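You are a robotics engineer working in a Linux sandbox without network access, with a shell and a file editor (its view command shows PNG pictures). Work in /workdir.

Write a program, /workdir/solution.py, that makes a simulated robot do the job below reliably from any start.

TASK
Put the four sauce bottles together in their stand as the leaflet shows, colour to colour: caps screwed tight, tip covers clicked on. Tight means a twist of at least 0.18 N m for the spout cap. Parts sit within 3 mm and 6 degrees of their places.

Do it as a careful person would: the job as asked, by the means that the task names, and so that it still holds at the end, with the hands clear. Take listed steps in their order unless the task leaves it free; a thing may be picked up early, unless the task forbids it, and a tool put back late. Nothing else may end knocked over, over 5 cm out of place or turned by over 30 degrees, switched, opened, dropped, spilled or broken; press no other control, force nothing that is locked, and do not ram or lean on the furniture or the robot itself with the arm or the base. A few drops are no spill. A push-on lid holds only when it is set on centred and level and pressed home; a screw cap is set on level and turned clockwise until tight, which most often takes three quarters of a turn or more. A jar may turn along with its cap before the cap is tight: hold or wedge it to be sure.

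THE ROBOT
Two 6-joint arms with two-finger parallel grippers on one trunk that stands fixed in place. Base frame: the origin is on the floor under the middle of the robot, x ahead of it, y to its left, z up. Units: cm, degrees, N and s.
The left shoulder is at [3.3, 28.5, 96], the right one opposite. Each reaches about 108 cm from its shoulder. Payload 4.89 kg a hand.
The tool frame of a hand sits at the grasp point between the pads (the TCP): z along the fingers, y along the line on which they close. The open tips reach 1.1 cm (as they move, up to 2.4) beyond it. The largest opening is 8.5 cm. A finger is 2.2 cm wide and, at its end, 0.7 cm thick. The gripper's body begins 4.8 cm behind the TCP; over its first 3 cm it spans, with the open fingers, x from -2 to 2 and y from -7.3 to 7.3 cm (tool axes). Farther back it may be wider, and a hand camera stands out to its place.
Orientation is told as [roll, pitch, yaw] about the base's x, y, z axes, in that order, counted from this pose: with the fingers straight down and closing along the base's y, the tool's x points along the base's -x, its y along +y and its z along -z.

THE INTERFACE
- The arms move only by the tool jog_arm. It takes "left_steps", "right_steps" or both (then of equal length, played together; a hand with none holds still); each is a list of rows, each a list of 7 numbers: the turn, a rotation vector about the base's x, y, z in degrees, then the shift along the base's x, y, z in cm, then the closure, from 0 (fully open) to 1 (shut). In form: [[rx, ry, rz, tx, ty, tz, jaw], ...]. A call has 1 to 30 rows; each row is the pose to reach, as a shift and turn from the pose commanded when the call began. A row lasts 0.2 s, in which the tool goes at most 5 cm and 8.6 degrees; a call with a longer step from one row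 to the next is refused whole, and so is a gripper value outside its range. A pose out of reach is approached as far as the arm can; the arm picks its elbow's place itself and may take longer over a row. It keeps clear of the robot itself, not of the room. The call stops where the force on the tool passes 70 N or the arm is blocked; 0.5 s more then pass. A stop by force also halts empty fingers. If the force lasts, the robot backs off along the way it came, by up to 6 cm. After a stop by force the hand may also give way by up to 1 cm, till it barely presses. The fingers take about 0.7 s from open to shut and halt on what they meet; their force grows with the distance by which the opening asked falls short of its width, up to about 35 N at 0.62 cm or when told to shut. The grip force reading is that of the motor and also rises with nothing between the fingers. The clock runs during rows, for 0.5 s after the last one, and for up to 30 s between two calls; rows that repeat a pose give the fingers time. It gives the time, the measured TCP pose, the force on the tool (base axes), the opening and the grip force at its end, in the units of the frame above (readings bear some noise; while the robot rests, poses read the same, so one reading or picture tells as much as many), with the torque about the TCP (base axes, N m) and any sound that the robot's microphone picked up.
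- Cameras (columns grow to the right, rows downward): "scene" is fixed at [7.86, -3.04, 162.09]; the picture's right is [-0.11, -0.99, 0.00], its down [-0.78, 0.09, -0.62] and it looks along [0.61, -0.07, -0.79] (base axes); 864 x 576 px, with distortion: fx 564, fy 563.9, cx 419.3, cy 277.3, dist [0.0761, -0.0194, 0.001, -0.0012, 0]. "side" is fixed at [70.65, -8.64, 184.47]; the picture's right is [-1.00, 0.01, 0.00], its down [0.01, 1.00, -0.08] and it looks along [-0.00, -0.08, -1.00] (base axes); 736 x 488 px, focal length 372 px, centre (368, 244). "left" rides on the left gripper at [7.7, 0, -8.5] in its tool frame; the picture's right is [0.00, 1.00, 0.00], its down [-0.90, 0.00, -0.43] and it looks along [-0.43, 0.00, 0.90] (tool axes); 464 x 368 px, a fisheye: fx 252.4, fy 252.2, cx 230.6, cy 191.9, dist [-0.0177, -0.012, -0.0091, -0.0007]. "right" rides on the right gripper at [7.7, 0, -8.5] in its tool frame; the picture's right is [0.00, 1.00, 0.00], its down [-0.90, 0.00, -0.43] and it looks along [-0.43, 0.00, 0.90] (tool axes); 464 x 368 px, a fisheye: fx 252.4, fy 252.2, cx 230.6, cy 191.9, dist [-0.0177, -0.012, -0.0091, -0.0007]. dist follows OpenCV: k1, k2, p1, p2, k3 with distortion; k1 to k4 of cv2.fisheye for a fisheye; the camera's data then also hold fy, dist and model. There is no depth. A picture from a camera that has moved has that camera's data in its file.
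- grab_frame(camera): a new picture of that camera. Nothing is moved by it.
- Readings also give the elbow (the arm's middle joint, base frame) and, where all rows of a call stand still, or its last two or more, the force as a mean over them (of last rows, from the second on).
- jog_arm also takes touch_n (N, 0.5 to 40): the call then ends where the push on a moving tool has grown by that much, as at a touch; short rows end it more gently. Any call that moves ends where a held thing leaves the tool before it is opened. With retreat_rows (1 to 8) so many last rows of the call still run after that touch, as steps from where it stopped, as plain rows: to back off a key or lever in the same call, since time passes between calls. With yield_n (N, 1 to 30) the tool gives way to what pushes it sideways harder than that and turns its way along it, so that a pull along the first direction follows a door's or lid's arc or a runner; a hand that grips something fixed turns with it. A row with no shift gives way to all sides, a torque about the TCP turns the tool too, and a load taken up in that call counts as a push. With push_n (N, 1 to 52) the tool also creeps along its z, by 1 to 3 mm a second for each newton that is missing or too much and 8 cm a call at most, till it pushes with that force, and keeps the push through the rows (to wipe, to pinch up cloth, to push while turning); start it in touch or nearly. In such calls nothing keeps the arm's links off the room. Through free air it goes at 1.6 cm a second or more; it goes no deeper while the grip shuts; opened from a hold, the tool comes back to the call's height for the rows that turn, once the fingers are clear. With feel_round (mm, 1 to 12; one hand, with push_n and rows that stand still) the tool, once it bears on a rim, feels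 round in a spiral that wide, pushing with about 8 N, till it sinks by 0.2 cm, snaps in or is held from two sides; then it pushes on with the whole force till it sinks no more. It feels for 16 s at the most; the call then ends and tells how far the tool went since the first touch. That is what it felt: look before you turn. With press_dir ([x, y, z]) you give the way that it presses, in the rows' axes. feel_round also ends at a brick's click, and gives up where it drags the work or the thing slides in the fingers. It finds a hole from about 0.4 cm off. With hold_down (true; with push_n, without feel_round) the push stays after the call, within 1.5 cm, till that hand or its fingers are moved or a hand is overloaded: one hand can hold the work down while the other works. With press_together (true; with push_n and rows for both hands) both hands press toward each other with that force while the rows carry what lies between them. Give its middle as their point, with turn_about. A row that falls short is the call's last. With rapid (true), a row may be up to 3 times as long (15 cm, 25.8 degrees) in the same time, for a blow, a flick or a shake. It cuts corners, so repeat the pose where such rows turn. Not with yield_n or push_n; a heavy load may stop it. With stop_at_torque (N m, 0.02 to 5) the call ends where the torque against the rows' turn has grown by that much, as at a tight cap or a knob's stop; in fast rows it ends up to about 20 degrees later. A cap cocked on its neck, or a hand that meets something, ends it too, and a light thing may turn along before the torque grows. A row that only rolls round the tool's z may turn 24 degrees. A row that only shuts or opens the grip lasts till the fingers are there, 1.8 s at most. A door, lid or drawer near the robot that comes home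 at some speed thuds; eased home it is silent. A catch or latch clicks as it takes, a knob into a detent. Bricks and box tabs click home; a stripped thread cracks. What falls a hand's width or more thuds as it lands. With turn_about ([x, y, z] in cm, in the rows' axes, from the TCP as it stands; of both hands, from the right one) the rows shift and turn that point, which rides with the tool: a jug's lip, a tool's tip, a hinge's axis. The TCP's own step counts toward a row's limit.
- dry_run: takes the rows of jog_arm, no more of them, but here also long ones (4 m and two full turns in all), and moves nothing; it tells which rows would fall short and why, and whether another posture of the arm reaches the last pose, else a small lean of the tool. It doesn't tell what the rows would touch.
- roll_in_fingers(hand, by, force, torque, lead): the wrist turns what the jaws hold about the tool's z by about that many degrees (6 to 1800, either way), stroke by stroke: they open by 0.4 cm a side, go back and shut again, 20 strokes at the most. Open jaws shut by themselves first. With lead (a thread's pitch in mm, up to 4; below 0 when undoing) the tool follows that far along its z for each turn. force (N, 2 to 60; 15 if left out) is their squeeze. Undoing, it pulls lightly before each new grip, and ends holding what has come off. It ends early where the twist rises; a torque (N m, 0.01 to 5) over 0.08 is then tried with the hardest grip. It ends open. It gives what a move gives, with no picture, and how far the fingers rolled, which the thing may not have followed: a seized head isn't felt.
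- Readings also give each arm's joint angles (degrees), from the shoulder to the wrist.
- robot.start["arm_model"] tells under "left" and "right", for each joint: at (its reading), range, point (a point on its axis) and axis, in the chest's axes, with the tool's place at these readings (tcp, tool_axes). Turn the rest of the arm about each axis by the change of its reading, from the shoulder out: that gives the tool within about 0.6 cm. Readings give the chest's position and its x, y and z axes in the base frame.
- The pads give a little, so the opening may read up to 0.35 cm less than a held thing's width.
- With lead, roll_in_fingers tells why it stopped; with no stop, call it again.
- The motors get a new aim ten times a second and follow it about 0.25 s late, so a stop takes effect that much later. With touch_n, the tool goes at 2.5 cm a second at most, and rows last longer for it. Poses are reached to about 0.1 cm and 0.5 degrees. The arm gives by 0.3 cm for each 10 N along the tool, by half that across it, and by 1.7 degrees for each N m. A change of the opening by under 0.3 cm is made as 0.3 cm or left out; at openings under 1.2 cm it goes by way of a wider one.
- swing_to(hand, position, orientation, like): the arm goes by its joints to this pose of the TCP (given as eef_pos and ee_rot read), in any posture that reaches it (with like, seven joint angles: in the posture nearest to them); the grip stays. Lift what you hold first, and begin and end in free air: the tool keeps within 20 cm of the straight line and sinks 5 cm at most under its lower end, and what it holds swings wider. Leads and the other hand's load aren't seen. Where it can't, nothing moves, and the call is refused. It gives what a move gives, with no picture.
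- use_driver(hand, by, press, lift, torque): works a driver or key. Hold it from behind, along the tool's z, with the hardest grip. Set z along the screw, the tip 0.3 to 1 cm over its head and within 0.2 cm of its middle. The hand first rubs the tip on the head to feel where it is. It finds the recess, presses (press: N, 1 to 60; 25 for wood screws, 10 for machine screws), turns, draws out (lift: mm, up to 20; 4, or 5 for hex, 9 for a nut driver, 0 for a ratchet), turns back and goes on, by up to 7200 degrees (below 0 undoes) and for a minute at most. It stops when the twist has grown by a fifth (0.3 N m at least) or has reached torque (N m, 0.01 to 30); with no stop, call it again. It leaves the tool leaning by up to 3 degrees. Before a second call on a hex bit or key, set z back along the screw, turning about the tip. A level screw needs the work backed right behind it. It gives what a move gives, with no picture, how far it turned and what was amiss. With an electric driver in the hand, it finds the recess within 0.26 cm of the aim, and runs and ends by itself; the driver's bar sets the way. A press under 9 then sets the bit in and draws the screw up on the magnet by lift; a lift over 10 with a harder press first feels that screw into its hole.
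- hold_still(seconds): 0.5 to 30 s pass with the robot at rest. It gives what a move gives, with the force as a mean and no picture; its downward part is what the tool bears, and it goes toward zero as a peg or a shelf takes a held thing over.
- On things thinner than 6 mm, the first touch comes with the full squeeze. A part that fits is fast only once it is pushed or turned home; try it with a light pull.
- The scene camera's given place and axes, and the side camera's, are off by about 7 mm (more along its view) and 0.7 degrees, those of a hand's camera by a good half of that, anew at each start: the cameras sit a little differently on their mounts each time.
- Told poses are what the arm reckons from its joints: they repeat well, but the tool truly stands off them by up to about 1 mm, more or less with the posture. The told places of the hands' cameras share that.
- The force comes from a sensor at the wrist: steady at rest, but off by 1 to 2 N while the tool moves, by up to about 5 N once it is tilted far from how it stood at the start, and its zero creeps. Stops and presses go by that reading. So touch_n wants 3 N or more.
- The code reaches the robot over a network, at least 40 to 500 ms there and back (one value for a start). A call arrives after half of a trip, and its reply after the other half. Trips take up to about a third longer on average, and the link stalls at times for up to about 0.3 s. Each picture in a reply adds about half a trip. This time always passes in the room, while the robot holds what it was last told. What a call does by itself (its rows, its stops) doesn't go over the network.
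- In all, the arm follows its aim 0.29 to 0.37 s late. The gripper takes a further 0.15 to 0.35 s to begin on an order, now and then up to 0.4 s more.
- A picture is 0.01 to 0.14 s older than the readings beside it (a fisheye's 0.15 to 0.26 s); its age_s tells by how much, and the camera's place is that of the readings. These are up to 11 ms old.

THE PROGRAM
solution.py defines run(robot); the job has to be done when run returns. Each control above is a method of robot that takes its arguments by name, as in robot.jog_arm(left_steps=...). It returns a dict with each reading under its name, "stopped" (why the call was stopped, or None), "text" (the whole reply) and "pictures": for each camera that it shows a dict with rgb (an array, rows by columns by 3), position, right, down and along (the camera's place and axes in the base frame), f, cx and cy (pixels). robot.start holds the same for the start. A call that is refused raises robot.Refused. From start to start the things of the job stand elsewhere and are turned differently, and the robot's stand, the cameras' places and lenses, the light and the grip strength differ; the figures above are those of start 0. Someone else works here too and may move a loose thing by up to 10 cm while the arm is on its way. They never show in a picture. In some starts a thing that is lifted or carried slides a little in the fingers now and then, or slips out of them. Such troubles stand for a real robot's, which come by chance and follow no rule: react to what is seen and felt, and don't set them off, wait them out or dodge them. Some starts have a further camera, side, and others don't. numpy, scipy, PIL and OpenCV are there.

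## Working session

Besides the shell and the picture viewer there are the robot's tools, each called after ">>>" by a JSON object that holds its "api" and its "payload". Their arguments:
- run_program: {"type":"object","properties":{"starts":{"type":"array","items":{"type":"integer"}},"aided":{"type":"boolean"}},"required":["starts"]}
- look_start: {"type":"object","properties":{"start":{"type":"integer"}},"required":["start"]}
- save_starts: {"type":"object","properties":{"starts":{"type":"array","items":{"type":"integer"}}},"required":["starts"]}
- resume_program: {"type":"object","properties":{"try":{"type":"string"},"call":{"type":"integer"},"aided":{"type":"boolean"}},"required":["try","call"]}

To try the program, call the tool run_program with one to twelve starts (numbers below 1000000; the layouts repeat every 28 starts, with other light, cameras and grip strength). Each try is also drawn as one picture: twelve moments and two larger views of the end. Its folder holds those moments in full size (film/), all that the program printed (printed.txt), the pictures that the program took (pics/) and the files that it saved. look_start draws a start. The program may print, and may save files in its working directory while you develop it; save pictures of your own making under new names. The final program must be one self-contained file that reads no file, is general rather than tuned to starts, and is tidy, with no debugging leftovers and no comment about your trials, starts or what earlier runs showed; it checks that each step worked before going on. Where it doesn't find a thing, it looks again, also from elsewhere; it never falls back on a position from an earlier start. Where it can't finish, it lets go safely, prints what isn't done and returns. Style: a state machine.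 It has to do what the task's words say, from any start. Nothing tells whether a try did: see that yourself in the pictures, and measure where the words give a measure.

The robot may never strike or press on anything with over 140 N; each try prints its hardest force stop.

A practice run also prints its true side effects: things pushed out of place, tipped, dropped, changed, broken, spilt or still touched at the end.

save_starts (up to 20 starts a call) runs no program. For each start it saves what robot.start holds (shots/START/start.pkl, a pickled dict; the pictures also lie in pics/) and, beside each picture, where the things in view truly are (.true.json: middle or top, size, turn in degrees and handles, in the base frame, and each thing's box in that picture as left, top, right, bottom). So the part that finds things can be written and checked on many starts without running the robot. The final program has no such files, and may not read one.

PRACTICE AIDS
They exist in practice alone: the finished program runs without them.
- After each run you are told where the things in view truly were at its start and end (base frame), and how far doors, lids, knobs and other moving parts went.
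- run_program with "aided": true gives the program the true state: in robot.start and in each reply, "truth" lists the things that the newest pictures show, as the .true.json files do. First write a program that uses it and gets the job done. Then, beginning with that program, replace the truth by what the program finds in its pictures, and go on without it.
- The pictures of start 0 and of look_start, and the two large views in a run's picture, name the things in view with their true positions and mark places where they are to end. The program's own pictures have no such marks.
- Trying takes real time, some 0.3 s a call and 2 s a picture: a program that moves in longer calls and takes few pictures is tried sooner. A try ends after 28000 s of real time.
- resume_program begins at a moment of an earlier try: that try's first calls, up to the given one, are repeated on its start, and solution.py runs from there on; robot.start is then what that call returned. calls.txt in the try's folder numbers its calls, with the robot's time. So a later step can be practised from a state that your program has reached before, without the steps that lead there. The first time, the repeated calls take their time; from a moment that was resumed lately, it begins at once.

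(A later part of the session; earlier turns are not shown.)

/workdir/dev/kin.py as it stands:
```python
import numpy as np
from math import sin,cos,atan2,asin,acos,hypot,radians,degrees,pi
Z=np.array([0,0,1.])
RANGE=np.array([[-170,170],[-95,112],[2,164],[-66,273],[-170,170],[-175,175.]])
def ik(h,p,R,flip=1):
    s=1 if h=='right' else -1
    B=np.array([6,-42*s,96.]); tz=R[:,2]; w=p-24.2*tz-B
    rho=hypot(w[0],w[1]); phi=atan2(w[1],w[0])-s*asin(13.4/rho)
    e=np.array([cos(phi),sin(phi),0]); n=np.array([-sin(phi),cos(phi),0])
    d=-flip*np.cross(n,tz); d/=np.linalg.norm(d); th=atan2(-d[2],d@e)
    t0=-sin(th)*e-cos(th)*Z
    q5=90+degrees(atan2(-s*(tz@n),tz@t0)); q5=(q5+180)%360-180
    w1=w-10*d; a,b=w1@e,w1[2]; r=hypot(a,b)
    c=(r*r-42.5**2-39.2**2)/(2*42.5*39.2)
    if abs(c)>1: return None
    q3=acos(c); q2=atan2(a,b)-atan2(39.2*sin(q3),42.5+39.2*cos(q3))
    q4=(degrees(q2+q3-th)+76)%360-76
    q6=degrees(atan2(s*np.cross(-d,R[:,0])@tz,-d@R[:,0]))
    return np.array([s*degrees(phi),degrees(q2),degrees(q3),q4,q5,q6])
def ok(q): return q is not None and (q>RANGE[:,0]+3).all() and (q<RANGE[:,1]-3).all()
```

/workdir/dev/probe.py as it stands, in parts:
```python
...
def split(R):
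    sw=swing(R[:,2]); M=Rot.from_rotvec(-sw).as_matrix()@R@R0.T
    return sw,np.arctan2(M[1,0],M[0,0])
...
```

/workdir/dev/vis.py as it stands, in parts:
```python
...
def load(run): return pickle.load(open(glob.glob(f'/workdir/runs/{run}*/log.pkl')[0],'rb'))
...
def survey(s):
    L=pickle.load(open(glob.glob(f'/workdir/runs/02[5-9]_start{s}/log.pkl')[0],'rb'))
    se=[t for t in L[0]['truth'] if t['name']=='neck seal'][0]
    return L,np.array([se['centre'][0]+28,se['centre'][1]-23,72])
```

```bash
cd /workdir; cat dev/src/2_parts.py; cat dev/src/3_vision.py; cat tmp/t1.py
```

```text
# --------------------------------------------------------------------------------- the parts

class Shape:
    """A solid of revolution, given by its outline as (radius, height) corners."""

    STEP, BORDER = 0.04, 1.0

    def __init__(self, outline):
        self.outline = np.array(outline, float)
        self.radius, self.height = self.outline.max(0)
        self.size = hypot(self.radius, self.height / 2)
        radii = np.arange(0, self.radius + self.BORDER, self.STEP)
        heights = np.arange(-self.BORDER, self.height + self.BORDER, self.STEP)
        closed = self.outline
        if closed[0, 0] == 0:
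            closed = np.vstack([closed[1:-1], closed[-2:0:-1] * [-1, 1]])
        closed = closed.astype(np.float32)
        self.field = np.array([[-cv2.pointPolygonTest(closed, (r, h), True) for h in heights] for r in radii])
        self.limit = np.array([[0, -self.BORDER], [radii[-1], heights[-1]]])

    def distance(self, radius, height):
        """The signed distance to the surface."""
        r, h = np.minimum(radius, self.limit[1, 0]), np.clip(height, *self.limit[:, 1])
        inside = map_coordinates(self.field, [r / self.STEP, (h + self.BORDER) / self.STEP], order=1, mode="nearest")
        return inside + np.hypot(radius - r, height - h)


BOTTLE_HEIGHT, SHOULDER, NECK_RADIUS, MOUTH_RADIUS = 13.0, 11.2, 1.7, 1.45
LABEL_BAND = (5.7, 9.7)
SEAL_RADIUS, SEAL_CORD = 2.05, 0.25
SHAPES = {
    "bottle": Shape([(0, 0), (2.5, 0), (2.5, SHOULDER), (NECK_RADIUS, SHOULDER), (NECK_RADIUS, BOTTLE_HEIGHT),
                     (0, BOTTLE_HEIGHT)]),
    "seal": Shape([(SEAL_RADIUS + SEAL_CORD * cos(a), SEAL_CORD + SEAL_CORD * sin(a))
                   for a in np.radians(np.arange(0, 360, 45))]),
    "valve": Shape([(0, 0), (1.42, 0), (1.42, 0.6), (1.75, 0.6), (1.75, 0.85), (0.6, 0.85), (0.6, 1.95), (0, 1.95)]),
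    "cap": Shape([(0, 0), (2.25, 0), (2.25, 2.25), (1.7, 2.75), (1.2, 2.75), (0.6, 4.65), (0.33, 4.65), (0.33, 5.5),
                  (0, 5.5)]),
    "cover": Shape([(0, 0), (0.7, 0), (0.7, 1.5), (0.5, 1.8), (0, 1.8)]),
}
SAUCES = ("brown", "yellow", "red", "green")

TABLE_TOP, TABLE_DEPTH = 72.0, 76.0
TRAY_FLOOR, TRAY_RIM, RIM_WIDTH, RIB_TOP = 72.6, 73.3, 0.9, 73.4
STAND_HALF, CUP_FLOOR, CUP_RIM, CUP_RADII = np.array([14.4, 5.0, 2.4]), 73.0, 76.8, (2.65, 2.9)
CUPS = np.array([[u, 0.7, 0.0] for u in (-10.65, -3.55, 3.55, 10.65)])
STAND_LABELS = np.array([[u, -4.2, 2.35] for u in CUPS[:, 0]])
LEAFLET_WIDTH, LEAFLET_LENGTH, LEAFLET_LEAN, LEAFLET_FOOT = 42.0, 30.0, 25.0, 20.0


class Part:
    """A part with its middle and its axis, which points up once the part is in its place."""

    def __init__(self, kind, colour, middle, axis=UP):
        self.kind, self.colour, self.shape = kind, colour, SHAPES[kind]
        self.middle, self.axis = np.array(middle, float), unit(axis)

    def __str__(self):
        return f"{self.colour} {self.kind}"

    def moved(self, middle, axis=None):
        return Part(self.kind, self.colour, middle, self.axis if axis is None else axis)

    def carried(self, position, rotation):
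        """The part that is given in a tool's frame, in the base frame."""
        return self.moved(position + rotation @ self.middle, rotation @ self.axis)

    def relative_to(self, position, rotation):
        return self.moved(rotation.T @ (self.middle - position), rotation.T @ self.axis)

    def point(self, height):
        """The point on the axis at a height over the part's own base."""
        return self.middle + self.axis * (height - self.shape.height / 2)

    @property
    def top(self):
        return self.point(self.shape.height)

    @property
    def tilt(self):
        return angle_between(self.axis, UP)

    @property
    def lowest(self):
        radii, heights = self.shape.outline.T
        slope = sqrt(max(0.0, 1 - self.axis[2] ** 2))
        return self.point(0)[2] + (heights * self.axis[2] - radii * slope).min()

    def resting_on(self, floor):
        return self.moved(self.middle + UP * (floor - self.lowest))

    def distance(self, points):
        offset = points - self.point(0)
        height = offset @ self.axis
        return self.shape.distance(np.sqrt(np.maximum((offset ** 2).sum(-1) - height ** 2, 0)), height)

    def miss(self, origin, rays):
        """By how much each ray passes the part; below zero where it goes through."""
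        along = (rays @ (self.middle - origin))[:, None]
        for count, half in ((21, self.shape.size), (9, self.shape.size / 10)):
            along = along + np.linspace(-half, half, count)
            distance = self.distance(origin + along[..., None] * rays[:, None])
            along = np.take_along_axis(along, distance.argmin(1)[:, None], 1)
        return distance.min(1)

    def balls(self):
        """Points on the outline, as balls without a radius."""
        first, second = across(self.axis)
        rim = [first * cos(a) + second * sin(a) for a in np.radians(np.arange(0, 360, 45))]
        rings = [(r, h) for r, h in self.shape.outline if r > 0]
        if self.kind == "bottle":
            rings += [(self.shape.radius, h) for h in (2.5, 5, 7.5)]
        return np.array([[*(self.point(h) + r * way), 0.0] for r, h in rings for way in rim])


class Room:
    """What is known of the table and of the things on it."""

    def __init__(self):
        self.table = None
        self.table_width = None
        self.stand = None
        self.order = None
        self.leaflet = None
        self.trays = []
        self.ribs = []
        self.loose = []
        self.fitted = {}

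    @property
    def parts(self):
        return self.loose + list(self.fitted.values())

    def cup(self, colour):
        return at_height(self.stand.point(CUPS[self.order.index(colour)]), CUP_FLOOR)

    def floor_under(self, point):
        on_tray = any((np.abs(frame.local(point)[:2]) < half).all() for frame, half in self.trays)
        return TRAY_FLOOR if on_tray else TABLE_TOP

    def inside_table(self, points):
        """How far points lie inside the table's outline."""
        half = np.array([self.table_width, TABLE_DEPTH]) / 2
        return -box_distance(self.table.local(points)[..., :2] - half, half)

    def to_walls(self, points):
        local = self.table.local(points)
        return np.minimum(self.table_width - local[..., 0], TABLE_DEPTH - local[..., 1])

    def to_leaflet(self, points):
        u, v, z = np.moveaxis(self.leaflet.local(points), -1, 0)
        lean = radians(LEAFLET_LEAN)
        excess = np.stack([np.abs(u) - LEAFLET_WIDTH / 2, np.maximum(z * sin(lean) - v * cos(lean), v - LEAFLET_FOOT),
                           z - LEAFLET_LENGTH * cos(lean)], -1)
        return norm(np.maximum(excess, 0)) + np.minimum(excess.max(-1), 0)

    def to_stand(self, points):
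        local = self.stand.local(points)
        return np.minimum(box_distance(local - [0, 0, 1.6], [*STAND_HALF[:2], 1.6]),
                          box_distance(local - [0, CUPS[0, 1], STAND_HALF[2]], [13.6, CUP_RADII[1], STAND_HALF[2]]))

    def to_ground(self, points):
        """The distance to the table top, the trays and their ribs."""
        height = points[..., 2]
        nearest = height - TABLE_TOP
        for frame, half in self.trays:
            outside = box_distance(frame.local(points)[..., :2], half)
            for beside, top in ((outside, TRAY_FLOOR), (np.abs(outside + RIM_WIDTH / 2) - RIM_WIDTH / 2, TRAY_RIM)):
                over = height - top
                nearest = np.minimum(nearest, np.hypot(np.maximum(beside, 0), np.maximum(over, 0))
                                     + np.minimum(np.maximum(beside, over), 0))
        for frame in self.ribs:
            nearest = np.minimum(nearest, box_distance(frame.local(points), [1.4, 2.8, RIB_TOP - TABLE_TOP]))
        return nearest


# ------------------------------------------------------------------------------------ vision

# Straight stretches of the fully open gripper's outline (tool frame, the side y > 0), and how
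# many points are taken along each.
GRIPPER_EDGES = (
    ((1.05, 4.33, 0.90), (1.07, 4.90, 0.93), 3), ((-1.00, 4.26, 1.11), (1.00, 4.25, 1.10), 5),
    ((-1.05, 4.26, -2.50), (-1.05, 4.26, 0.80), 7), ((0.80, 5.52, -0.88), (0.90, 5.50, -2.57), 4),
    ((0.84, 6.09, -3.18), (0.91, 6.52, -3.42), 3), ((1.28, 7.28, -4.40), (1.26, 7.10, -5.93), 6),
    ((1.24, 0.71, -4.91), (1.25, 1.26, -4.92), 4), ((1.18, 1.55, -5.10), (1.12, 1.56, -5.28), 2),
)
HUES = {"red": (-20, 10), "brown": (10, 35), "yellow": (35, 70), "green": (100, 162), "teal": (162, 200),
        "blue": (200, 235)}
WIDEST_VIEW = 56.0

Blob = namedtuple("Blob", "ray solid_angle pixels")


def sample(image, pixels):
    return map_coordinates(image, [pixels[..., 1], pixels[..., 0]], order=1, mode="nearest")


class Lens:
    """The fisheye of a hand camera, and how it truly sits on its mount."""

    def __init__(self, picture):
        self.focal = np.array([picture["f"], picture.get("fy", picture["f"])])
        self.centre = np.array([picture["cx"], picture["cy"]])
        self.bend = picture["dist"]
        self.size = np.array(picture["rgb"].shape[1::-1])
        self.mount = np.zeros(6)
        self.white = np.ones(3, np.float32)
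        offset = (np.moveaxis(np.indices(self.size), 0, -1).swapaxes(0, 1) - self.centre) / self.focal
        angles = np.linspace(0, 1.35, 600)
        angle = np.interp(norm(offset), self.stretch(angles), angles)
        self.rays = np.dstack([unit(offset) * np.sin(angle)[..., None], np.cos(angle)])
        self.field = angle < radians(WIDEST_VIEW)
        self.field[[0, -1]] = self.field[:, [0, -1]] = False

    def stretch(self, angle):
        return angle * (1 + sum(k * angle ** (2 * n + 2) for n, k in enumerate(self.bend)))

    def project(self, points):
        """Pixels of points in the camera's own frame."""
        radius = norm(points[..., :2]) + 1e-9
        angle = np.minimum(np.arctan2(radius, points[..., 2]), 1.35)
        return self.centre + self.focal * points[..., :2] * (self.stretch(angle) / radius)[..., None]

    def project_tool(self, points, mount=None):
        """Pixels of points in the tool frame."""
        mount = self.mount if mount is None else mount
        return self.project(((points - CAMERA_PLACE) @ CAMERA_AXES - mount[:3]) @ turn(mount[3:]))

    def calibrate(self, pictures):
        """Find the mount from the open gripper's outline, and the colour cast from grey things."""
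        pixels = np.concatenate([p["rgb"][20:230:3, 60:400:3].reshape(-1, 3) for p in pictures]).astype(float)
        brightest = pixels.max(1)
        grey = pixels[(pixels.min(1) > 0.78 * brightest) & (brightest > 80) & (brightest < 240)]
        self.white = np.median(grey / grey.mean(1, keepdims=True), 0).astype(np.float32)

        image = np.max([p["rgb"].mean(-1) for p in pictures], 0)
        points, ways = [], []
        for (start, end, count), side in product(GRIPPER_EDGES, (1, -1)):
            start, end = np.multiply(start, [1, side, 1]), np.multiply(end, [1, side, 1])
            points += [start + (end - start) * (n + 0.5) / count for n in range(count)]
            ways += [(end - start) * side] * count
        points = np.array(points)
        tangents = unit(self.project_tool(points + 1e-3 * np.array(ways)) - self.project_tool(points))
        outward = tangents[:, ::-1] * [1, -1]

        def contrast(mount):
            spots = self.project_tool(points, mount)
            return (sample(image, spots + 3 * outward) - sample(image, spots - 3 * outward)).mean()

        mount = max(grid(span(1, 0.1), span(1, 0.1), span(1.2, 0.3), [0], [0], [0]), key=contrast)
        for reach in (6, 4, 3):
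            spots, steps = self.project_tool(points, mount), span(reach, 0.25)
            profile = sample(image, spots[:, None] + steps[:, None] * outward[:, None])
            rise, steps = profile[:, 6:] - profile[:, :-6], steps[3:-3]
            weight = np.maximum(rise - rise.max(1, keepdims=True) / 2, 0)
            weight *= np.abs(steps - steps[rise.argmax(1), None]) < 2
            edges = spots + outward * (weight @ steps / (weight.sum(1) + 1e-9))[:, None]
            clear = (rise.max(1) > 12) & (spots[:, 1] < self.size[1] - 4)

            def errors(trial):
                return np.r_[((self.project_tool(points, trial) - edges) * outward).sum(1)[clear], trial[3:] * 0.8]

            mount = least_squares(errors, mount, loss="soft_l1", f_scale=0.4).x
        self.mount = mount

    def gripper_mask(self, opening):
        """The pixels that the hand's own fingers and palm cover."""
        inner, tip = opening / 2, reach_of_tips(opening)
        pad = grid([-1.1, 0, 1.1], [inner, inner + 0.7], [tip - 0.1, tip - 2, tip - 4])
        backing = grid([-1.0, 1.0], [inner + 0.7, inner + 1.35], [tip - 0.6, tip - 2, tip - 4])
        links = np.vstack([grid([-1.9, 1.9], [inner + 0.2, inner + 1.5, inner + 3.2], [tip - 4.1]),
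                           grid([-1.9, 1.9], [1.0, 4.0, 7.2], [-8.0])])
        palm = grid([-1.5, 1.5], [-3.2, -1.6, 0], [-4.8, -7.5])
        mask = np.zeros(self.size[::-1], np.uint8)
        for corners, side in product((pad, backing, links, palm), (1, -1)):
            hull = cv2.convexHull(self.project_tool(corners * [1, side, 1]).round().astype(np.int32))
            cv2.fillConvexPoly(mask, hull, 1)
        return cv2.dilate(mask, np.ones((3, 3), np.uint8)) > 0


class View:
    """A hand camera's picture, with its pixels sorted by colour."""

    def __init__(self, picture, lens, opening):
        told = Rotation.from_matrix(np.array([picture["right"], picture["down"], picture["along"]]).T).as_matrix()
        self.lens = lens
        self.origin = picture["position"] + told @ lens.mount[:3]
        self.axes = told @ turn(lens.mount[3:])
        self.open = lens.field & ~lens.gripper_mask(opening)
        self.rgb = cv2.GaussianBlur(picture["rgb"].astype(np.float32), (0, 0), 0.6) / lens.white
        self.light = np.log(self.rgb[..., 1:].mean(-1) + 12)
        hue, saturation, value = cv2.split(cv2.cvtColor(self.rgb, cv2.COLOR_RGB2HSV))
        hue = (hue + 30) % 360 - 30
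        strong = (saturation > 0.3) & (saturation * value > 9) & self.open
        self.colours = {name: strong & (hue >= low) & (hue < high) for name, (low, high) in HUES.items()}

    def project(self, points):
        return self.lens.project((points - self.origin) @ self.axes)

    def rays(self, pixels):
        return self.lens.rays[pixels[..., 1], pixels[..., 0]] @ self.axes.T

    def read(self, mask, points):
        """A mask's values where points appear; False outside the picture."""
        pixels = np.clip(self.project(points).round().astype(int), 0, self.lens.size - 1)
        return mask[pixels[..., 1], pixels[..., 0]] & self.lens.field[pixels[..., 1], pixels[..., 0]]

    def shows(self, points):
        return self.read(self.open, points)

    def scale(self, point):
        """Centimetres per pixel at a point."""
        return norm(point - self.origin) / self.lens.focal[0]

    def on_level(self, ray, z):
        return self.origin + ray * (z - self.origin[2]) / min(ray[2], -0.05)

    def blobs(self, colour, least=5):
        mask = cv2.morphologyEx(self.colours[colour].astype(np.uint8), cv2.MORPH_OPEN, np.ones((2, 2), np.uint8),
                                iterations=1)
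        mask = np.roll(mask, (-1, -1), (0, 1)) | mask
        _, labels, stats, _ = cv2.connectedComponentsWithStats(mask & self.colours[colour], connectivity=4)
        found = []
        for label, (left, top, width, height, area) in enumerate(stats):
            if label and area >= least:
                pixels = np.argwhere(labels[top:top + height, left:left + width] == label)[:, ::-1] + [left, top]
                found.append(Blob(unit(self.rays(pixels).mean(0)), area / self.lens.focal.prod(), pixels))
        return found


import sys,time; sys.path.insert(0,'/workdir/dev')
t=time.time(); import sol as S; print('import',time.time()-t)
from vis import *
import kin
rng=np.random.default_rng(0); n=0
for k in range(2000):
    h=S.HANDS[k%2]; p=rng.uniform([30,-50,75],[100,40,110]); R=S.aim(rng.uniform(-180,180),rng.uniform(0,70),rng.uniform(-180,180))
    a=S.posture(h,p,R); b=kin.ik(h,p,R)
    if a is not None: n+=1; assert abs(a.joints-b).max()<1e-6,(a.joints,b)
print(n); import probe; print(abs(probe.Ry(20,30,50)-S.aim(20,30,50)).max(), probe.tip(3),S.reach_of_tips(3))
L,O=survey(31); E=[e for e in L if e['cam']=='right']; lens=S.Lens(E[0]['pic']); t=time.time(); lens.calibrate([e['pic'] for e in E]); print(lens.mount.round(2),time.time()-t)
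def show(v):
    im=(v.rgb*0.5).astype('u1'); im[~v.open]//=3; im[~v.open,2]+=60
    for c,k in dict(red=(255,0,0),brown=(160,90,0),yellow=(255,255,0),green=(0,255,0),teal=(0,130,130),blue=(0,100,255)).items(): im[v.colours[c]]=k
    return im
out=[show(S.View(e['pic'],lens,8.53)) for e in E[1:]]
l0=S.Lens(E[0]['pic']); l0.calibrate([pickle.load(open('shots/0/start.pkl','rb'))['pictures']['right']])
for e in [load('023')[i] for i in(0,4)]+[load('013')[0]]: out.append(show(S.View(e['pic'],l0,e['read']['right_opening'])))
save(out,3)
```

```bash
cd /workdir; cat dev/vis.py; cat dev/probe.py; cat dev/kin.py; ls runs | head -60
```

```text
import numpy as np, cv2, pickle, glob
from scipy.spatial.transform import Rotation as Rot
from scipy.optimize import least_squares
R0=np.diag([-1.,1,-1]); Z=np.array([0,0,1.])
def Rof(rpy): return Rot.from_euler('xyz',rpy,degrees=True).as_matrix()@R0
def unit(v): v=np.asarray(v,float); return v/np.linalg.norm(v,axis=-1,keepdims=True)
class View:
    def __init__(s,p,cal=np.zeros(6)):
        s.p=p; s.rgb=p['rgb']; s.pos0=np.array(p['position']); s.R0=Rot.from_matrix(np.array([p['right'],p['down'],p['along']]).T).as_matrix()
        s.f=np.array([p['f'],p.get('fy',p['f'])]); s.c=np.array([p['cx'],p['cy']]); s.k=p.get('dist'); s.set(cal)
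    def set(s,cal):
        s.pos=s.pos0+s.R0@cal[:3]; s.R=s.R0@Rot.from_rotvec(cal[3:6],degrees=True).as_matrix(); return s
    def dist(s,t): k=s.k; t2=t*t; return t*(1+t2*(k[0]+t2*(k[1]+t2*(k[2]+t2*k[3]))))
    def project(s,P):
        c=(P-s.pos)@s.R; r=np.hypot(c[...,0],c[...,1])+1e-9; t=np.minimum(np.arctan2(r,c[...,2]),1.35)
        return s.c+s.f*c[...,:2]*(s.dist(t)/r)[...,None]
    def rays(s,uv):
        q=(np.asarray(uv,float)-s.c)/s.f; r=np.linalg.norm(q,axis=-1)+1e-9
        T=np.linspace(0,1.3,600); t=np.interp(r,s.dist(T),T)
        return np.concatenate([q*(np.sin(t)/r)[...,None],np.cos(t)[...,None]],-1)@s.R.T
    def onz(s,uv,z):
        d=s.rays(uv); return s.pos+d*((z-s.pos[2])/d[...,2])[...,None]
    def sample(s,uv,img=None):
        img=s.rgb if img is None else img
        return cv2.remap(img,uv[...,0].astype('f4'),uv[...,1].astype('f4'),cv2.INTER_CUBIC)
    def plane(s,o,ex,ey,xr,yr,res):
        x,y=np.meshgrid(np.arange(*xr,res),np.arange(yr[1],yr[0],-res))
        return s.sample(s.project(np.array(o)+x[...,None]*ex+y[...,None]*ey))
def load(run): return pickle.load(open(glob.glob(f'/workdir/runs/{run}*/log.pkl')[0],'rb'))
def grid(im,xr,yr,res,step=1):
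    im=im.copy(); ov=im.copy()
    for x in np.arange(np.ceil(xr[0]/step)*step,xr[1],step):
        c=int(round((x-xr[0])/res)); cv2.line(ov,(c,0),(c,im.shape[0]),(255,0,255),1); cv2.putText(im,'%g'%x,(c+2,12),0,0.4,(255,0,255),1)
    for y in np.arange(np.ceil(yr[0]/step)*step,yr[1],step):
        c=int(round((yr[1]-y)/res)); cv2.line(ov,(0,c),(im.shape[1],c),(255,0,255),1); cv2.putText(im,'%g'%y,(2,c-2),0,0.4,(255,0,255),1)
    return cv2.addWeighted(im,0.7,ov,0.3,0)
def save(ims,cols=None,name='a'):
    ims=list(ims); cols=cols or len(ims)
    H=max(i.shape[0] for i in ims); W=max(i.shape[1] for i in ims)
    ims=[np.pad(i,((0,H-i.shape[0]),(0,W-i.shape[1]),(0,0))) for i in ims]
    while len(ims)%cols: ims.append(ims[0]*0)
    cv2.imwrite(f'/workdir/tmp/{name}.png',np.vstack([np.hstack(ims[r:r+cols]) for r in range(0,len(ims),cols)])[...,::-1])
CAL0={'left':np.array([ 0.279, -0.283,  0.179, -0.297,  0.076, -0.055]),'right':np.array([-0.001,  0.58 ,  0.18,  0.02 , -0.209,  0.079])}
def V0(e): return View(e['pic'],CAL0[e['cam']])
def tool(e,h): return np.array(e['read'][h+'_eef_pos']),Rof(e['read'][h+'_ee_rot'])
def tip(w): return 1.1+np.sqrt(5.75**2-(w/2-0.55)**2)-4.4
def side(v,o,xr,yr,res,step=0.5):
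    "picture on the upright plane through o that faces the camera"
    d=unit((np.array(o)-v.pos)*[1,1,0]); ex=np.cross(d,Z)
    return grid(v.plane(o,ex,Z,xr,yr,res),xr,yr,res,step)
def crop(e,x0=132,x1=332,y0=170,y1=330,S=2.4,g=0.7):
    im=cv2.resize((255*(e['pic']['rgb'][y0:y1,x0:x1]/255)**g).astype('u1'),None,fx=S,fy=S,interpolation=cv2.INTER_CUBIC)
    cv2.putText(im,e['tag'],(5,20),0,0.6,(255,0,255),2); return im
a0=np.radians(-45); U=np.array([np.cos(a0),np.sin(a0),0]); V=np.array([-np.sin(a0),np.cos(a0),0])
def survey(s):
    L=pickle.load(open(glob.glob(f'/workdir/runs/02[5-9]_start{s}/log.pkl')[0],'rb'))
    se=[t for t in L[0]['truth'] if t['name']=='neck seal'][0]
    return L,np.array([se['centre'][0]+28,se['centre'][1]-23,72])
import numpy as np, os, sys, pickle, time
from scipy.spatial.transform import Rotation as Rot
R0=np.diag([-1.,1,-1])
def Rof(rpy): return Rot.from_euler('xyz',rpy,degrees=True).as_matrix()@R0
Z=np.array([0,0,1.])
def frame(z,y):
    z=np.array(z,float); z/=np.linalg.norm(z); y=np.array(y,float); y-=z*(z@y); y/=np.linalg.norm(y)
    return np.array([np.cross(y,z),y,z]).T
class A:
    def __init__(s,robot):
        s.r=robot; s.last=robot.start; s.jaw={h:(0 if s.last[h+'_opening']>8.3 else 1) for h in('left','right')}; s.log=[]
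    def pose(s,h): return np.array(s.last[h+'_eef_pos']),Rof(s.last[h+'_ee_rot'])
    def say(s,h,tag=''):
        L=s.last
        print(tag,h,L[h+'_eef_pos'],L[h+'_ee_rot'],'F',L[h+'_wrist_force'],'T',L[h+'_wrist_torque'],'open',L[h+'_opening'],L[h+'_finger_force'],L['stopped'],L['t'],[k+':'+str(L[k]) for k in L if not k.startswith(('left_','right_','chest','text','pictures','stopped','t','left joints','right joints'))])
    def go(s,h,p=None,R=None,jaw=None,step=4,quiet=False,**kw):
        if jaw is not None: s.jaw[h]=jaw
        if p is None: p=s.pose(h)[0]
        if R is None: R=s.pose(h)[1]
        while True:
            p0,Rr=s.pose(h); d=np.array(p)-p0; rv=Rot.from_matrix(R@Rr.T).as_rotvec(degrees=True)
            n=int(max(np.linalg.norm(d)/step,np.linalg.norm(rv)/8))+1
            rows=[list(rv*k/n)+list(d*k/n)+[s.jaw[h]] for k in range(1,min(n,30)+1)]
            s.last=s.r.jog_arm(**{h+'_steps':[[float(x) for x in r] for r in rows]},**kw)
            if n<=30 or s.last['stopped']: break
        if not quiet: s.say(h,str(np.round(p,2)))
    def by(s,h,d,**kw): s.go(h,s.pose(h)[0]+d,**kw)
    def grip(s,h,jaw):
        s.jaw[h]=jaw
        s.last=s.r.jog_arm(**{h+'_steps':[[0,0,0,0,0,0,jaw]]*3}); s.say(h,'grip %.3f'%jaw)
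    def shot(s,h,tag=''):
        r=s.r.grab_frame(camera=h); p=r['pictures'][h]
        s.log.append(dict(tag=tag,cam=h,pic=p,read={k:v for k,v in s.last.items() if k not in('pictures','text')}))
        pickle.dump(s.log,open('log.pkl','wb')); return p
    def campose(s,target,dist,along,down):
        along=np.array(along,float); along/=np.linalg.norm(along)
        down=np.array(down,float); down-=along*(along@down); down/=np.linalg.norm(down)
        right=np.cross(down,along)
        Ct=np.array([[0,1,0],[-0.902,0,-0.4316],[-0.4316,0,0.902]]).T
        R=np.array([right,down,along]).T@Ct.T
        R=Rot.from_matrix(R).as_matrix()
        c=np.array(target)-along*dist
        return c-R@np.array([7.7,0,-8.5]),R
    def cam(s,h,target,dist,along,down,tag=''):
        s.go(h,*s.campose(target,dist,along,down))
        return s.shot(h,tag)
a0=np.radians(-45); U=np.array([np.cos(a0),np.sin(a0),0]); V=np.array([-np.sin(a0),np.cos(a0),0])
O=np.array([66,-7,72.])
T=lambda u,v,z: O+u*U+v*V+z*Z
def tip(w): return 1.1+np.sqrt(5.75**2-(w/2-0.55)**2)-4.4
def az(d): return np.array([np.cos(np.radians(d)),np.sin(np.radians(d)),0])
from kin import ik, ok
def swing(tz):
    ax=np.cross(-Z,tz); s=np.linalg.norm(ax)
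    return ax/(s+1e-12)*np.arctan2(s,-tz[2])
def split(R):
    sw=swing(R[:,2]); M=Rot.from_rotvec(-sw).as_matrix()@R@R0.T
    return sw,np.arctan2(M[1,0],M[0,0])
def join(sw,yaw): return (Rot.from_rotvec(sw)*Rot.from_rotvec(yaw*Z)).as_matrix()@R0
def Ry(yaw,tilt=0,toward=0):
    "yaw in degrees; fingers lean by tilt toward azimuth"
    return join(np.cross(-Z,az(toward))*np.radians(tilt),np.radians(yaw))
def mv(s,h,p=None,R=None,jaw=None,step=4,quiet=True,**kw):
    if jaw is not None: s.jaw[h]=jaw
    p0,Ra=s.pose(h); p=p0 if p is None else np.array(p,float); R=Ra if R is None else R
    s0,y0=split(Ra); s1,y1=split(R); dy=(y1-y0+np.pi)%(2*np.pi)-np.pi
    for d in (dy,dy-np.sign(dy)*2*np.pi):
        n=int(max(np.linalg.norm(p-p0)/step,np.degrees(abs(d)+np.linalg.norm(s1-s0))/8))+1
        W=[(p0+(p-p0)*k/n,join(s0+(s1-s0)*k/n,y0+d*k/n)) for k in range(1,n+1)]
        Q=[ik(h,*w) for w in [(p0,Ra)]+W]
        if all(ok(q) for q in Q[1:]) and (Q[0] is None or np.abs(np.diff(Q,axis=0)).max()<60): break
    else: raise Exception(f'no path {h} {p} {Q[-1]}')
    while W:
        p0,Ra=s.pose(h); part,W=W[:20],W[20:]
        rows=[[float(x) for x in [*Rot.from_matrix(r@Ra.T).as_rotvec(degrees=True),*(q-p0),s.jaw[h]]] for q,r in part]
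        s.last=s.r.jog_arm(**{h+'_steps':rows},**kw)
        if s.last['stopped']: break
    if not quiet or s.last['stopped']: s.say(h,str(np.round(p,2)))
A.mv=mv
CUP=[T(u-0.1,0.7,0) for u in(-10.65,-3.55,3.55,10.65)]
PARK={'left':[35,50,108],'right':[35,-50,108]}
def J(w): return 1-w/8.53
N=[np.array(x) for x in ([58.97,1.1,86],[63.97,-3.85,86],[69.0,-8.87,86],[73.97,-13.97,86])]
def extra(L): return [l for l in L['text'].split('\n') if not l.startswith(('left_','right_','chest','t:','left joints','right joints'))]
def press(a,h,dz,n,fmax,d=None):
    d=-Z if d is None else d
    for k in range(n):
        a.last=a.r.jog_arm(**{h+'_steps':[[0,0,0,*[float(x) for x in d*dz],a.jaw[h]]]*2}); L=a.last
        print('  ',L[h+'_eef_pos'],L[h+'_wrist_force'],extra(L))
        if L[h+'_wrist_force'][2]>fmax: break
import numpy as np
from math import sin,cos,atan2,asin,acos,hypot,radians,degrees,pi
Z=np.array([0,0,1.])
RANGE=np.array([[-170,170],[-95,112],[2,164],[-66,273],[-170,170],[-175,175.]])
def ik(h,p,R,flip=1):
    s=1 if h=='right' else -1
    B=np.array([6,-42*s,96.]); tz=R[:,2]; w=p-24.2*tz-B
    rho=hypot(w[0],w[1]); phi=atan2(w[1],w[0])-s*asin(13.4/rho)
    e=np.array([cos(phi),sin(phi),0]); n=np.array([-sin(phi),cos(phi),0])
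    d=-flip*np.cross(n,tz); d/=np.linalg.norm(d); th=atan2(-d[2],d@e)
    t0=-sin(th)*e-cos(th)*Z
    q5=90+degrees(atan2(-s*(tz@n),tz@t0)); q5=(q5+180)%360-180
    w1=w-10*d; a,b=w1@e,w1[2]; r=hypot(a,b)
    c=(r*r-42.5**2-39.2**2)/(2*42.5*39.2)
    if abs(c)>1: return None
    q3=acos(c); q2=atan2(a,b)-atan2(39.2*sin(q3),42.5+39.2*cos(q3))
    q4=(degrees(q2+q3-th)+76)%360-76
    q6=degrees(atan2(s*np.cross(-d,R[:,0])@tz,-d@R[:,0]))
    return np.array([s*degrees(phi),degrees(q2),degrees(q3),q4,q5,q6])
def ok(q): return q is not None and (q>RANGE[:,0]+3).all() and (q<RANGE[:,1]-3).all()
003_start0
004_start0
005_start0
006_start0
007_start0
008_start0
009_start0
010_start0
011_start0
012_start0
013_start0
014_start0
015_start0
016_start0
017_start0
018_start0
019_start0
020_start0
021_start0
022_start0
023_start0
024_start1
024_start5
025_start28
025_start29
025_start30
025_start31
025_start32
025_start33
025_start34
025_start35
025_start36
025_start37
026_start0
```

```bash
cd /workdir; sed -i 's/a=S.posture(h,p,R); b=kin.ik(h,p,R)/a=S.posture(h,p,R); b=kin.ik(h,p,R) if a is not None else None/' tmp/t1.py; python tmp/t1.py; cat dev/p.sh dev/mont.py
```

```text
import 0.37397313117980957
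1213
1.1102230246251565e-16 2.370978751503129 2.37097875150313
[ 0.31 -0.29 -0.19 -0.07 -0.05  0.03] 0.25174427032470703
#!/bin/bash
# print the log of a run
cat /workdir/runs/$1*/printed.txt | cut -c1-${2:-220}
import sys,pickle,cv2,numpy as np,glob
# mont.py run [scale] [cols] [idx...]  -> tmp/a.png
run=sys.argv[1]; sc=float(sys.argv[2]); cols=int(sys.argv[3])
L=pickle.load(open(glob.glob(f'/workdir/runs/{run}*/log.pkl')[0],'rb'))
idx=[int(x) for x in sys.argv[4:]] or range(len(L))
ims=[]
for i in idx:
    im=cv2.resize(L[i]['pic']['rgb'],(int(464*sc),int(368*sc)),interpolation=cv2.INTER_CUBIC)
    cv2.putText(im,f"{i} {L[i]['tag']}",(5,20),0,0.6,(255,0,255),2); ims.append(im)
while len(ims)%cols: ims.append(ims[0]*0)
cv2.imwrite('/workdir/tmp/a.png',np.vstack([np.hstack(ims[r:r+cols]) for r in range(0,len(ims),cols)])[...,::-1])
```

View /workdir/start0/pics/000_scene.png

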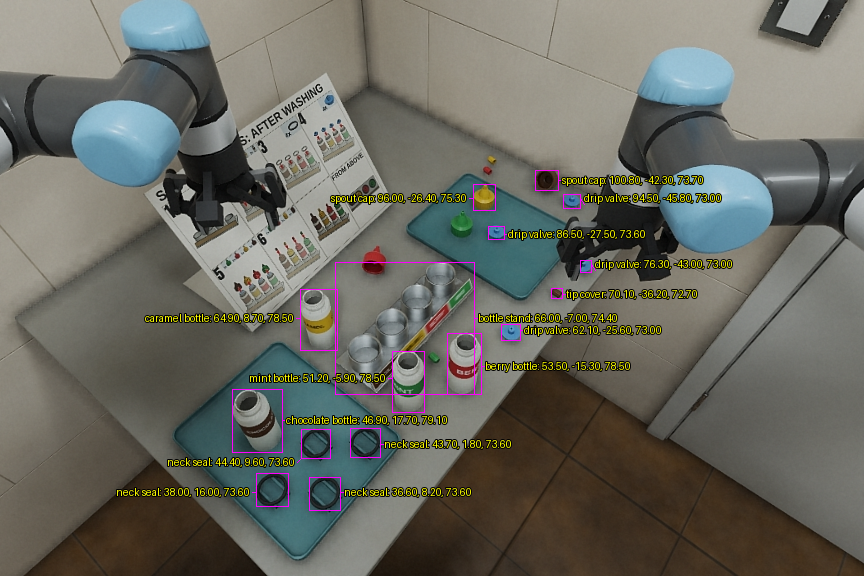

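View /workdir/tmp/a.png

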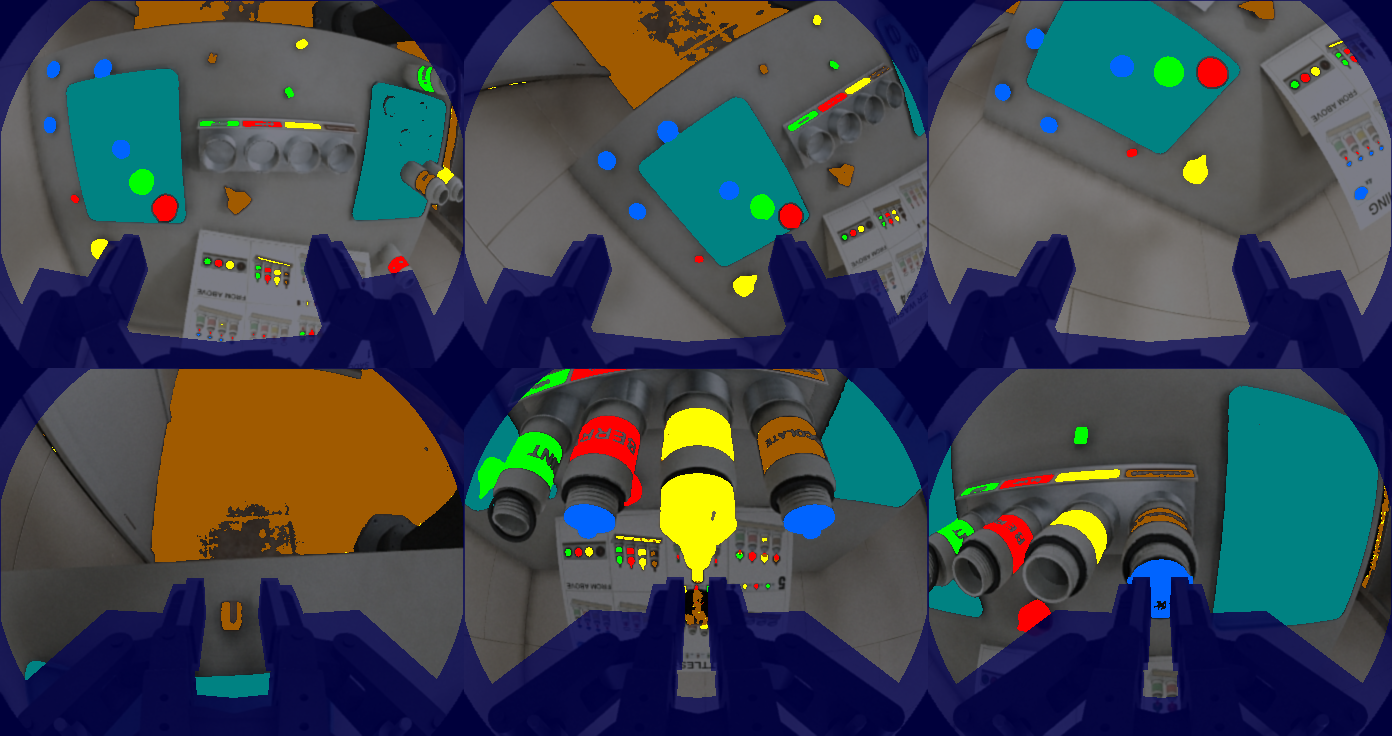

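View /workdir/tmp/leaf0.png

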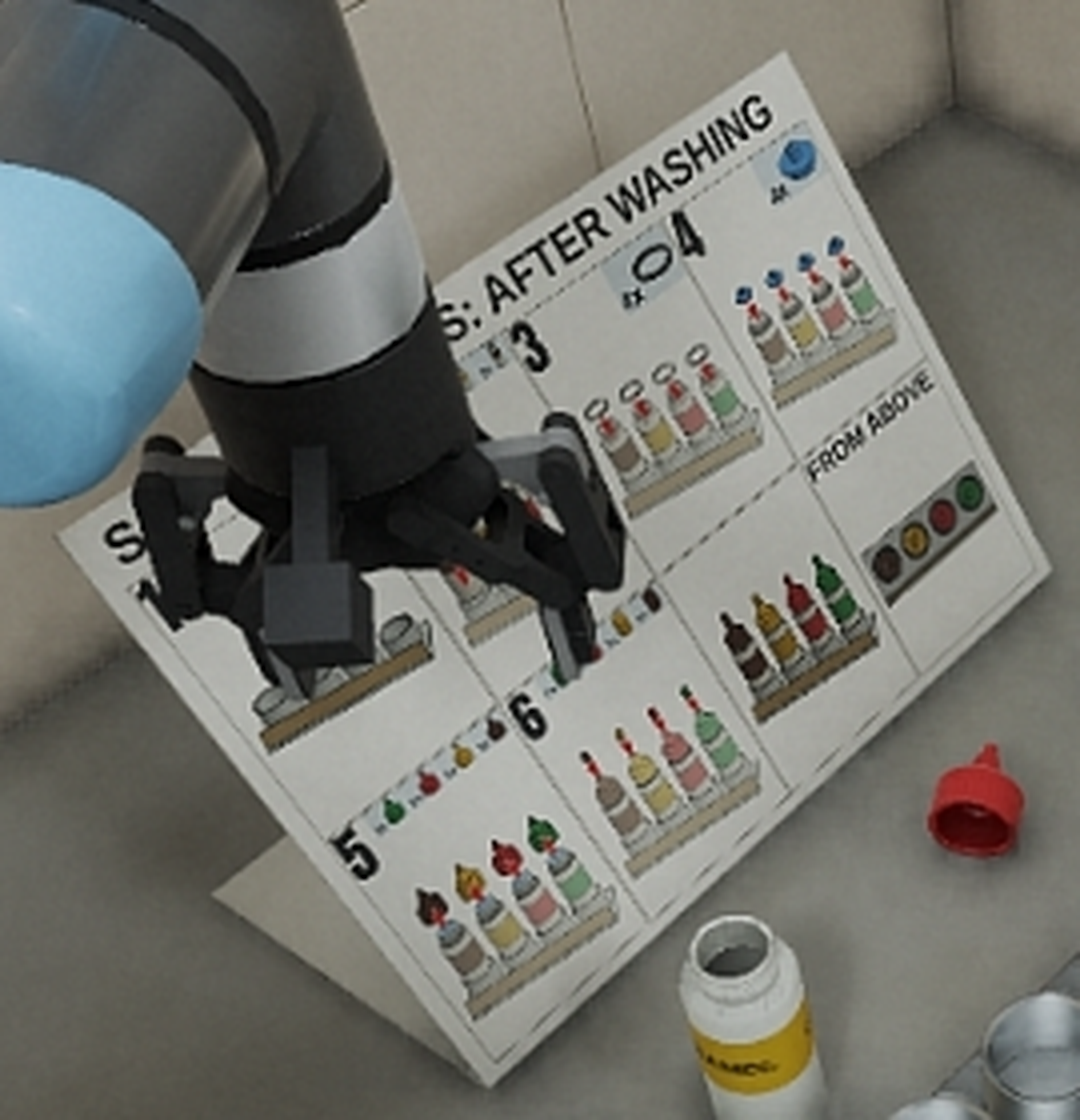

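```bash
cd /workdir; python dev/mont.py 025_start31 0.75 4; python - <<'E'
import sys; sys.path.insert(0,'dev')
from vis import *
L,O=survey(31)
for e in L: print(e['tag'],e['cam'],e['read'][e['cam']+'_eef_pos'],e['read'][e['cam']+'_ee_rot'],len(e['truth']))
T={}
for e in L:
    for t in e['truth']: T[(t['name'],tuple(t['centre']))]=t
for t in T.values(): print(t)
E
```

```text
Traceback (most recent call last):
  File "<stdin>", line 4, in <module>
KeyError: 'scene_eef_pos'
```

View /workdir/tmp/a.png

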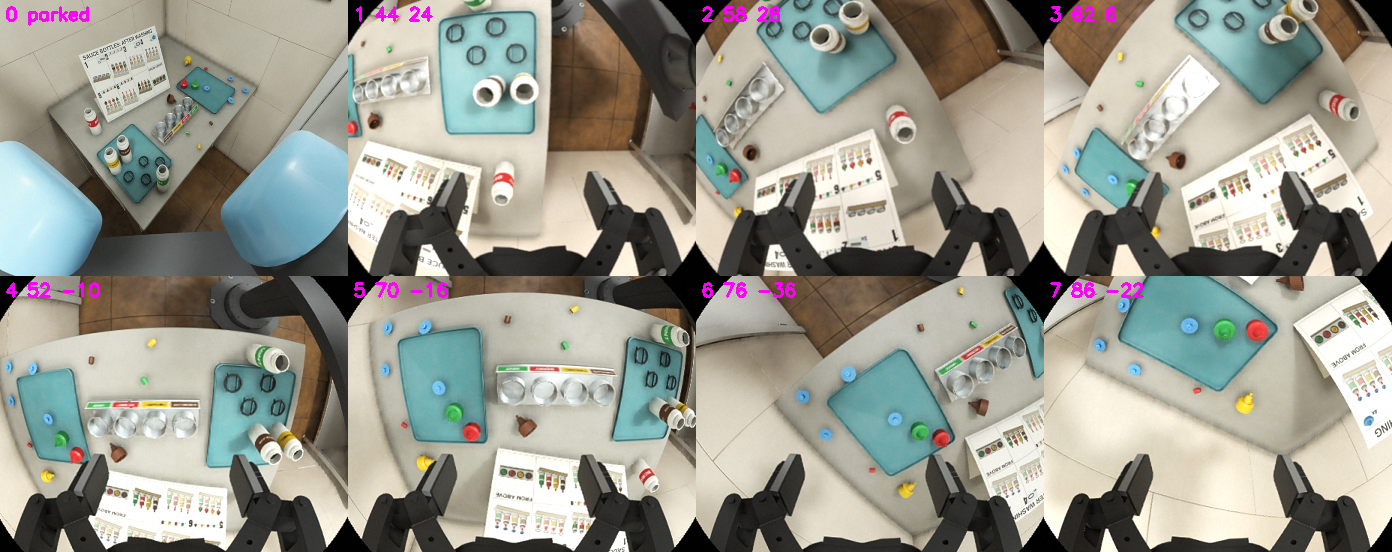

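```bash
cd /workdir; cat > tmp/t2.py <<'E'
import sys,json,glob; sys.path.insert(0,'dev')
from vis import *
import collections
def things(s):
    T={}
    for f in glob.glob(f'shots/{s}/pics/*.true.json'):
        for t in json.load(open(f))['things']: T[(t['name'],tuple(t['centre']))]=t
    return list(T.values())
T=things(0)
for t in T: print(t)
rows=collections.defaultdict(list)
for s in range(28):
    T=things(s); se=[t for t in T if t['name']=='neck seal']; st=[t for t in T if t['name']=='bottle stand'][0]
    for t in T:
        c=np.array(t['centre']); n=t['name'].split()[-1]
        rows[n].append((s,*c,t.get('tilt',0),t.get('yaw',0),np.hypot(c[0]-6,c[1]+42),np.hypot(c[0]-6,c[1]-42)))
for n,r in rows.items():
    r=np.array(r,float); print(n,len(r),'x',r[:,1].min(),r[:,1].max(),'y',r[:,2].min(),r[:,2].max(),'dR',r[:,6].min().round(),r[:,6].max().round(),'dL',r[:,7].min().round(),r[:,7].max().round())
    print('   ',sorted(collections.Counter((round(a,1),round(b)) for a,b in r[:,3:5]).items()))
    if n in('cap','cover','valve','bottle'): print('   far',np.sort(np.minimum(r[:,6],r[:,7]))[-12:].round())
E
python tmp/t2.py
```

```text
{'name': 'bottle stand', 'centre': [66.0, -7.0, 74.4], 'size': [28.8, 10.0, 4.8], 'yaw': -45.0, 'tilt': 0, 'foot_top_z': [72.0, 76.8], 'box': [43, 47, 169, 210]}
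{'name': 'chocolate bottle', 'centre': [46.9, 17.7, 79.1], 'size': [5.0, 5.0, 13.0], 'yaw': -45.0, 'tilt': 0, 'foot_top_z': [72.6, 85.6], 'box': [215, -31, 267, 27]}
{'name': 'neck seal', 'centre': [38.0, 16.0, 73.6], 'size': [4.6, 4.6, 0.5], 'yaw': -45.0, 'tilt': 0, 'foot_top_z': [73.4, 73.9], 'box': [209, -47, 242, -25]}
{'name': 'drip valve', 'centre': [62.1, -25.6, 73.0], 'size': [3.5, 3.5, 2.0], 'yaw': 165.0, 'tilt': 0, 'foot_top_z': [72.0, 73.9], 'box': [15, 120, 30, 140]}
{'name': 'caramel bottle', 'centre': [64.9, 8.7, 78.5], 'size': [5.0, 5.0, 13.0], 'yaw': 49.0, 'tilt': 0, 'foot_top_z': [72.0, 85.0], 'box': [141, 109, 196, 163]}
{'name': 'neck seal', 'centre': [44.4, 9.6, 73.6], 'size': [4.6, 4.6, 0.5], 'yaw': -45.0, 'tilt': 0, 'foot_top_z': [73.4, 73.9], 'box': [163, -16, 198, 13]}
{'name': 'drip valve', 'centre': [86.5, -27.5, 73.6], 'size': [3.5, 3.5, 2.0], 'yaw': -45.0, 'tilt': 0, 'foot_top_z': [72.6, 74.5], 'box': [37, 226, 49, 240]}
{'name': 'berry bottle', 'centre': [53.5, -15.3, 78.5], 'size': [5.0, 5.0, 13.0], 'yaw': 121.0, 'tilt': 0, 'foot_top_z': [72.0, 85.0], 'box': [-5, 46, 71, 112]}
{'name': 'neck seal', 'centre': [36.6, 8.2, 73.6], 'size': [4.6, 4.6, 0.5], 'yaw': -45.0, 'tilt': 0, 'foot_top_z': [73.4, 73.9], 'box': [155, -51, 192, -25]}
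{'name': 'drip valve', 'centre': [76.3, -43.0, 73.0], 'size': [3.5, 3.5, 2.0], 'yaw': -115.0, 'tilt': 0, 'foot_top_z': [72.0, 73.9], 'box': [-6, 187, 2, 199]}
{'name': 'mint bottle', 'centre': [51.2, -5.9, 78.5], 'size': [5.0, 5.0, 13.0], 'yaw': -128.0, 'tilt': 0, 'foot_top_z': [72.0, 85.0], 'box': [28, 17, 115, 88]}
{'name': 'neck seal', 'centre': [43.7, 1.8, 73.6], 'size': [4.6, 4.6, 0.5], 'yaw': -45.0, 'tilt': 0, 'foot_top_z': [73.4, 73.9], 'box': [114, -14, 151, 19]}
{'name': 'drip valve', 'centre': [94.5, -45.8, 73.0], 'size': [3.5, 3.5, 2.0], 'yaw': -3.0, 'tilt': 0, 'foot_top_z': [72.0, 73.9], 'box': [10, 244, 20, 255]}
{'name': 'spout cap', 'centre': [100.8, -42.3, 73.7], 'size': [4.5, 4.5, 5.5], 'yaw': -49.0, 'tilt': 121, 'foot_top_z': [70.3, 77.0], 'box': [19, 259, 37, 281]}
{'name': 'tip cover', 'centre': [70.1, -36.2, 72.7], 'size': [1.4, 1.4, 1.8], 'yaw': 132.0, 'tilt': 90, 'foot_top_z': [71.7, 73.7], 'box': [0, 164, 8, 173]}
{'name': 'spout cap', 'centre': [96.0, -26.4, 75.3], 'size': [4.5, 4.5, 5.5], 'yaw': -45.0, 'tilt': 0, 'foot_top_z': [72.6, 78.1], 'box': [46, 254, 69, 282]}
stand 28 x 64.4 76.7 y -14.1 9.4 dR 68.0 85.0 dL 74.0 88.0
    [((np.float64(74.4), 0), 28)]
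bottle 112 x 30.6 82.5 y -22.4 50.7 dR 48.0 111.0 dL 36.0 87.0
    [((np.float64(78.5), 0), 62), ((np.float64(79.1), 0), 50)]
   far [74. 75. 76. 76. 76. 77. 80. 81. 83. 84. 84. 86.]
seal 112 x 35.8 55.0 y -5.2 30.1 dR 57.0 82.0 dL 40.0 65.0
    [((np.float64(73.6), 0), 112)]
valve 112 x 51.5 109.6 y -56.4 14.2 dR 51.0 104.0 dL 68.0 133.0
    [((np.float64(73.0), 0), 74), ((np.float64(73.3), 17), 2), ((np.float64(73.6), 0), 36)]
   far [ 93.  93.  94.  94.  97.  98.  98.  99. 100. 101. 102. 104.]
cap 56 x 64.7 109.5 y -54.8 18.4 dR 59.0 106.0 dL 82.0 135.0
    [((np.float64(73.7), 121), 16), ((np.float64(74.1), 102), 1), ((np.float64(74.2), 90), 18), ((np.float64(75.3), 0), 21)]
   far [100. 100. 100. 102. 102. 102. 103. 104. 104. 105. 105. 106.]
cover 28 x 62.1 103.9 y -58.1 4.1 dR 60.0 98.0 dL 69.0 136.0
    [((np.float64(72.7), 90), 26), ((np.float64(73.3), 90), 2)]
   far [78. 80. 81. 83. 87. 88. 88. 91. 93. 93. 97. 98.]
```

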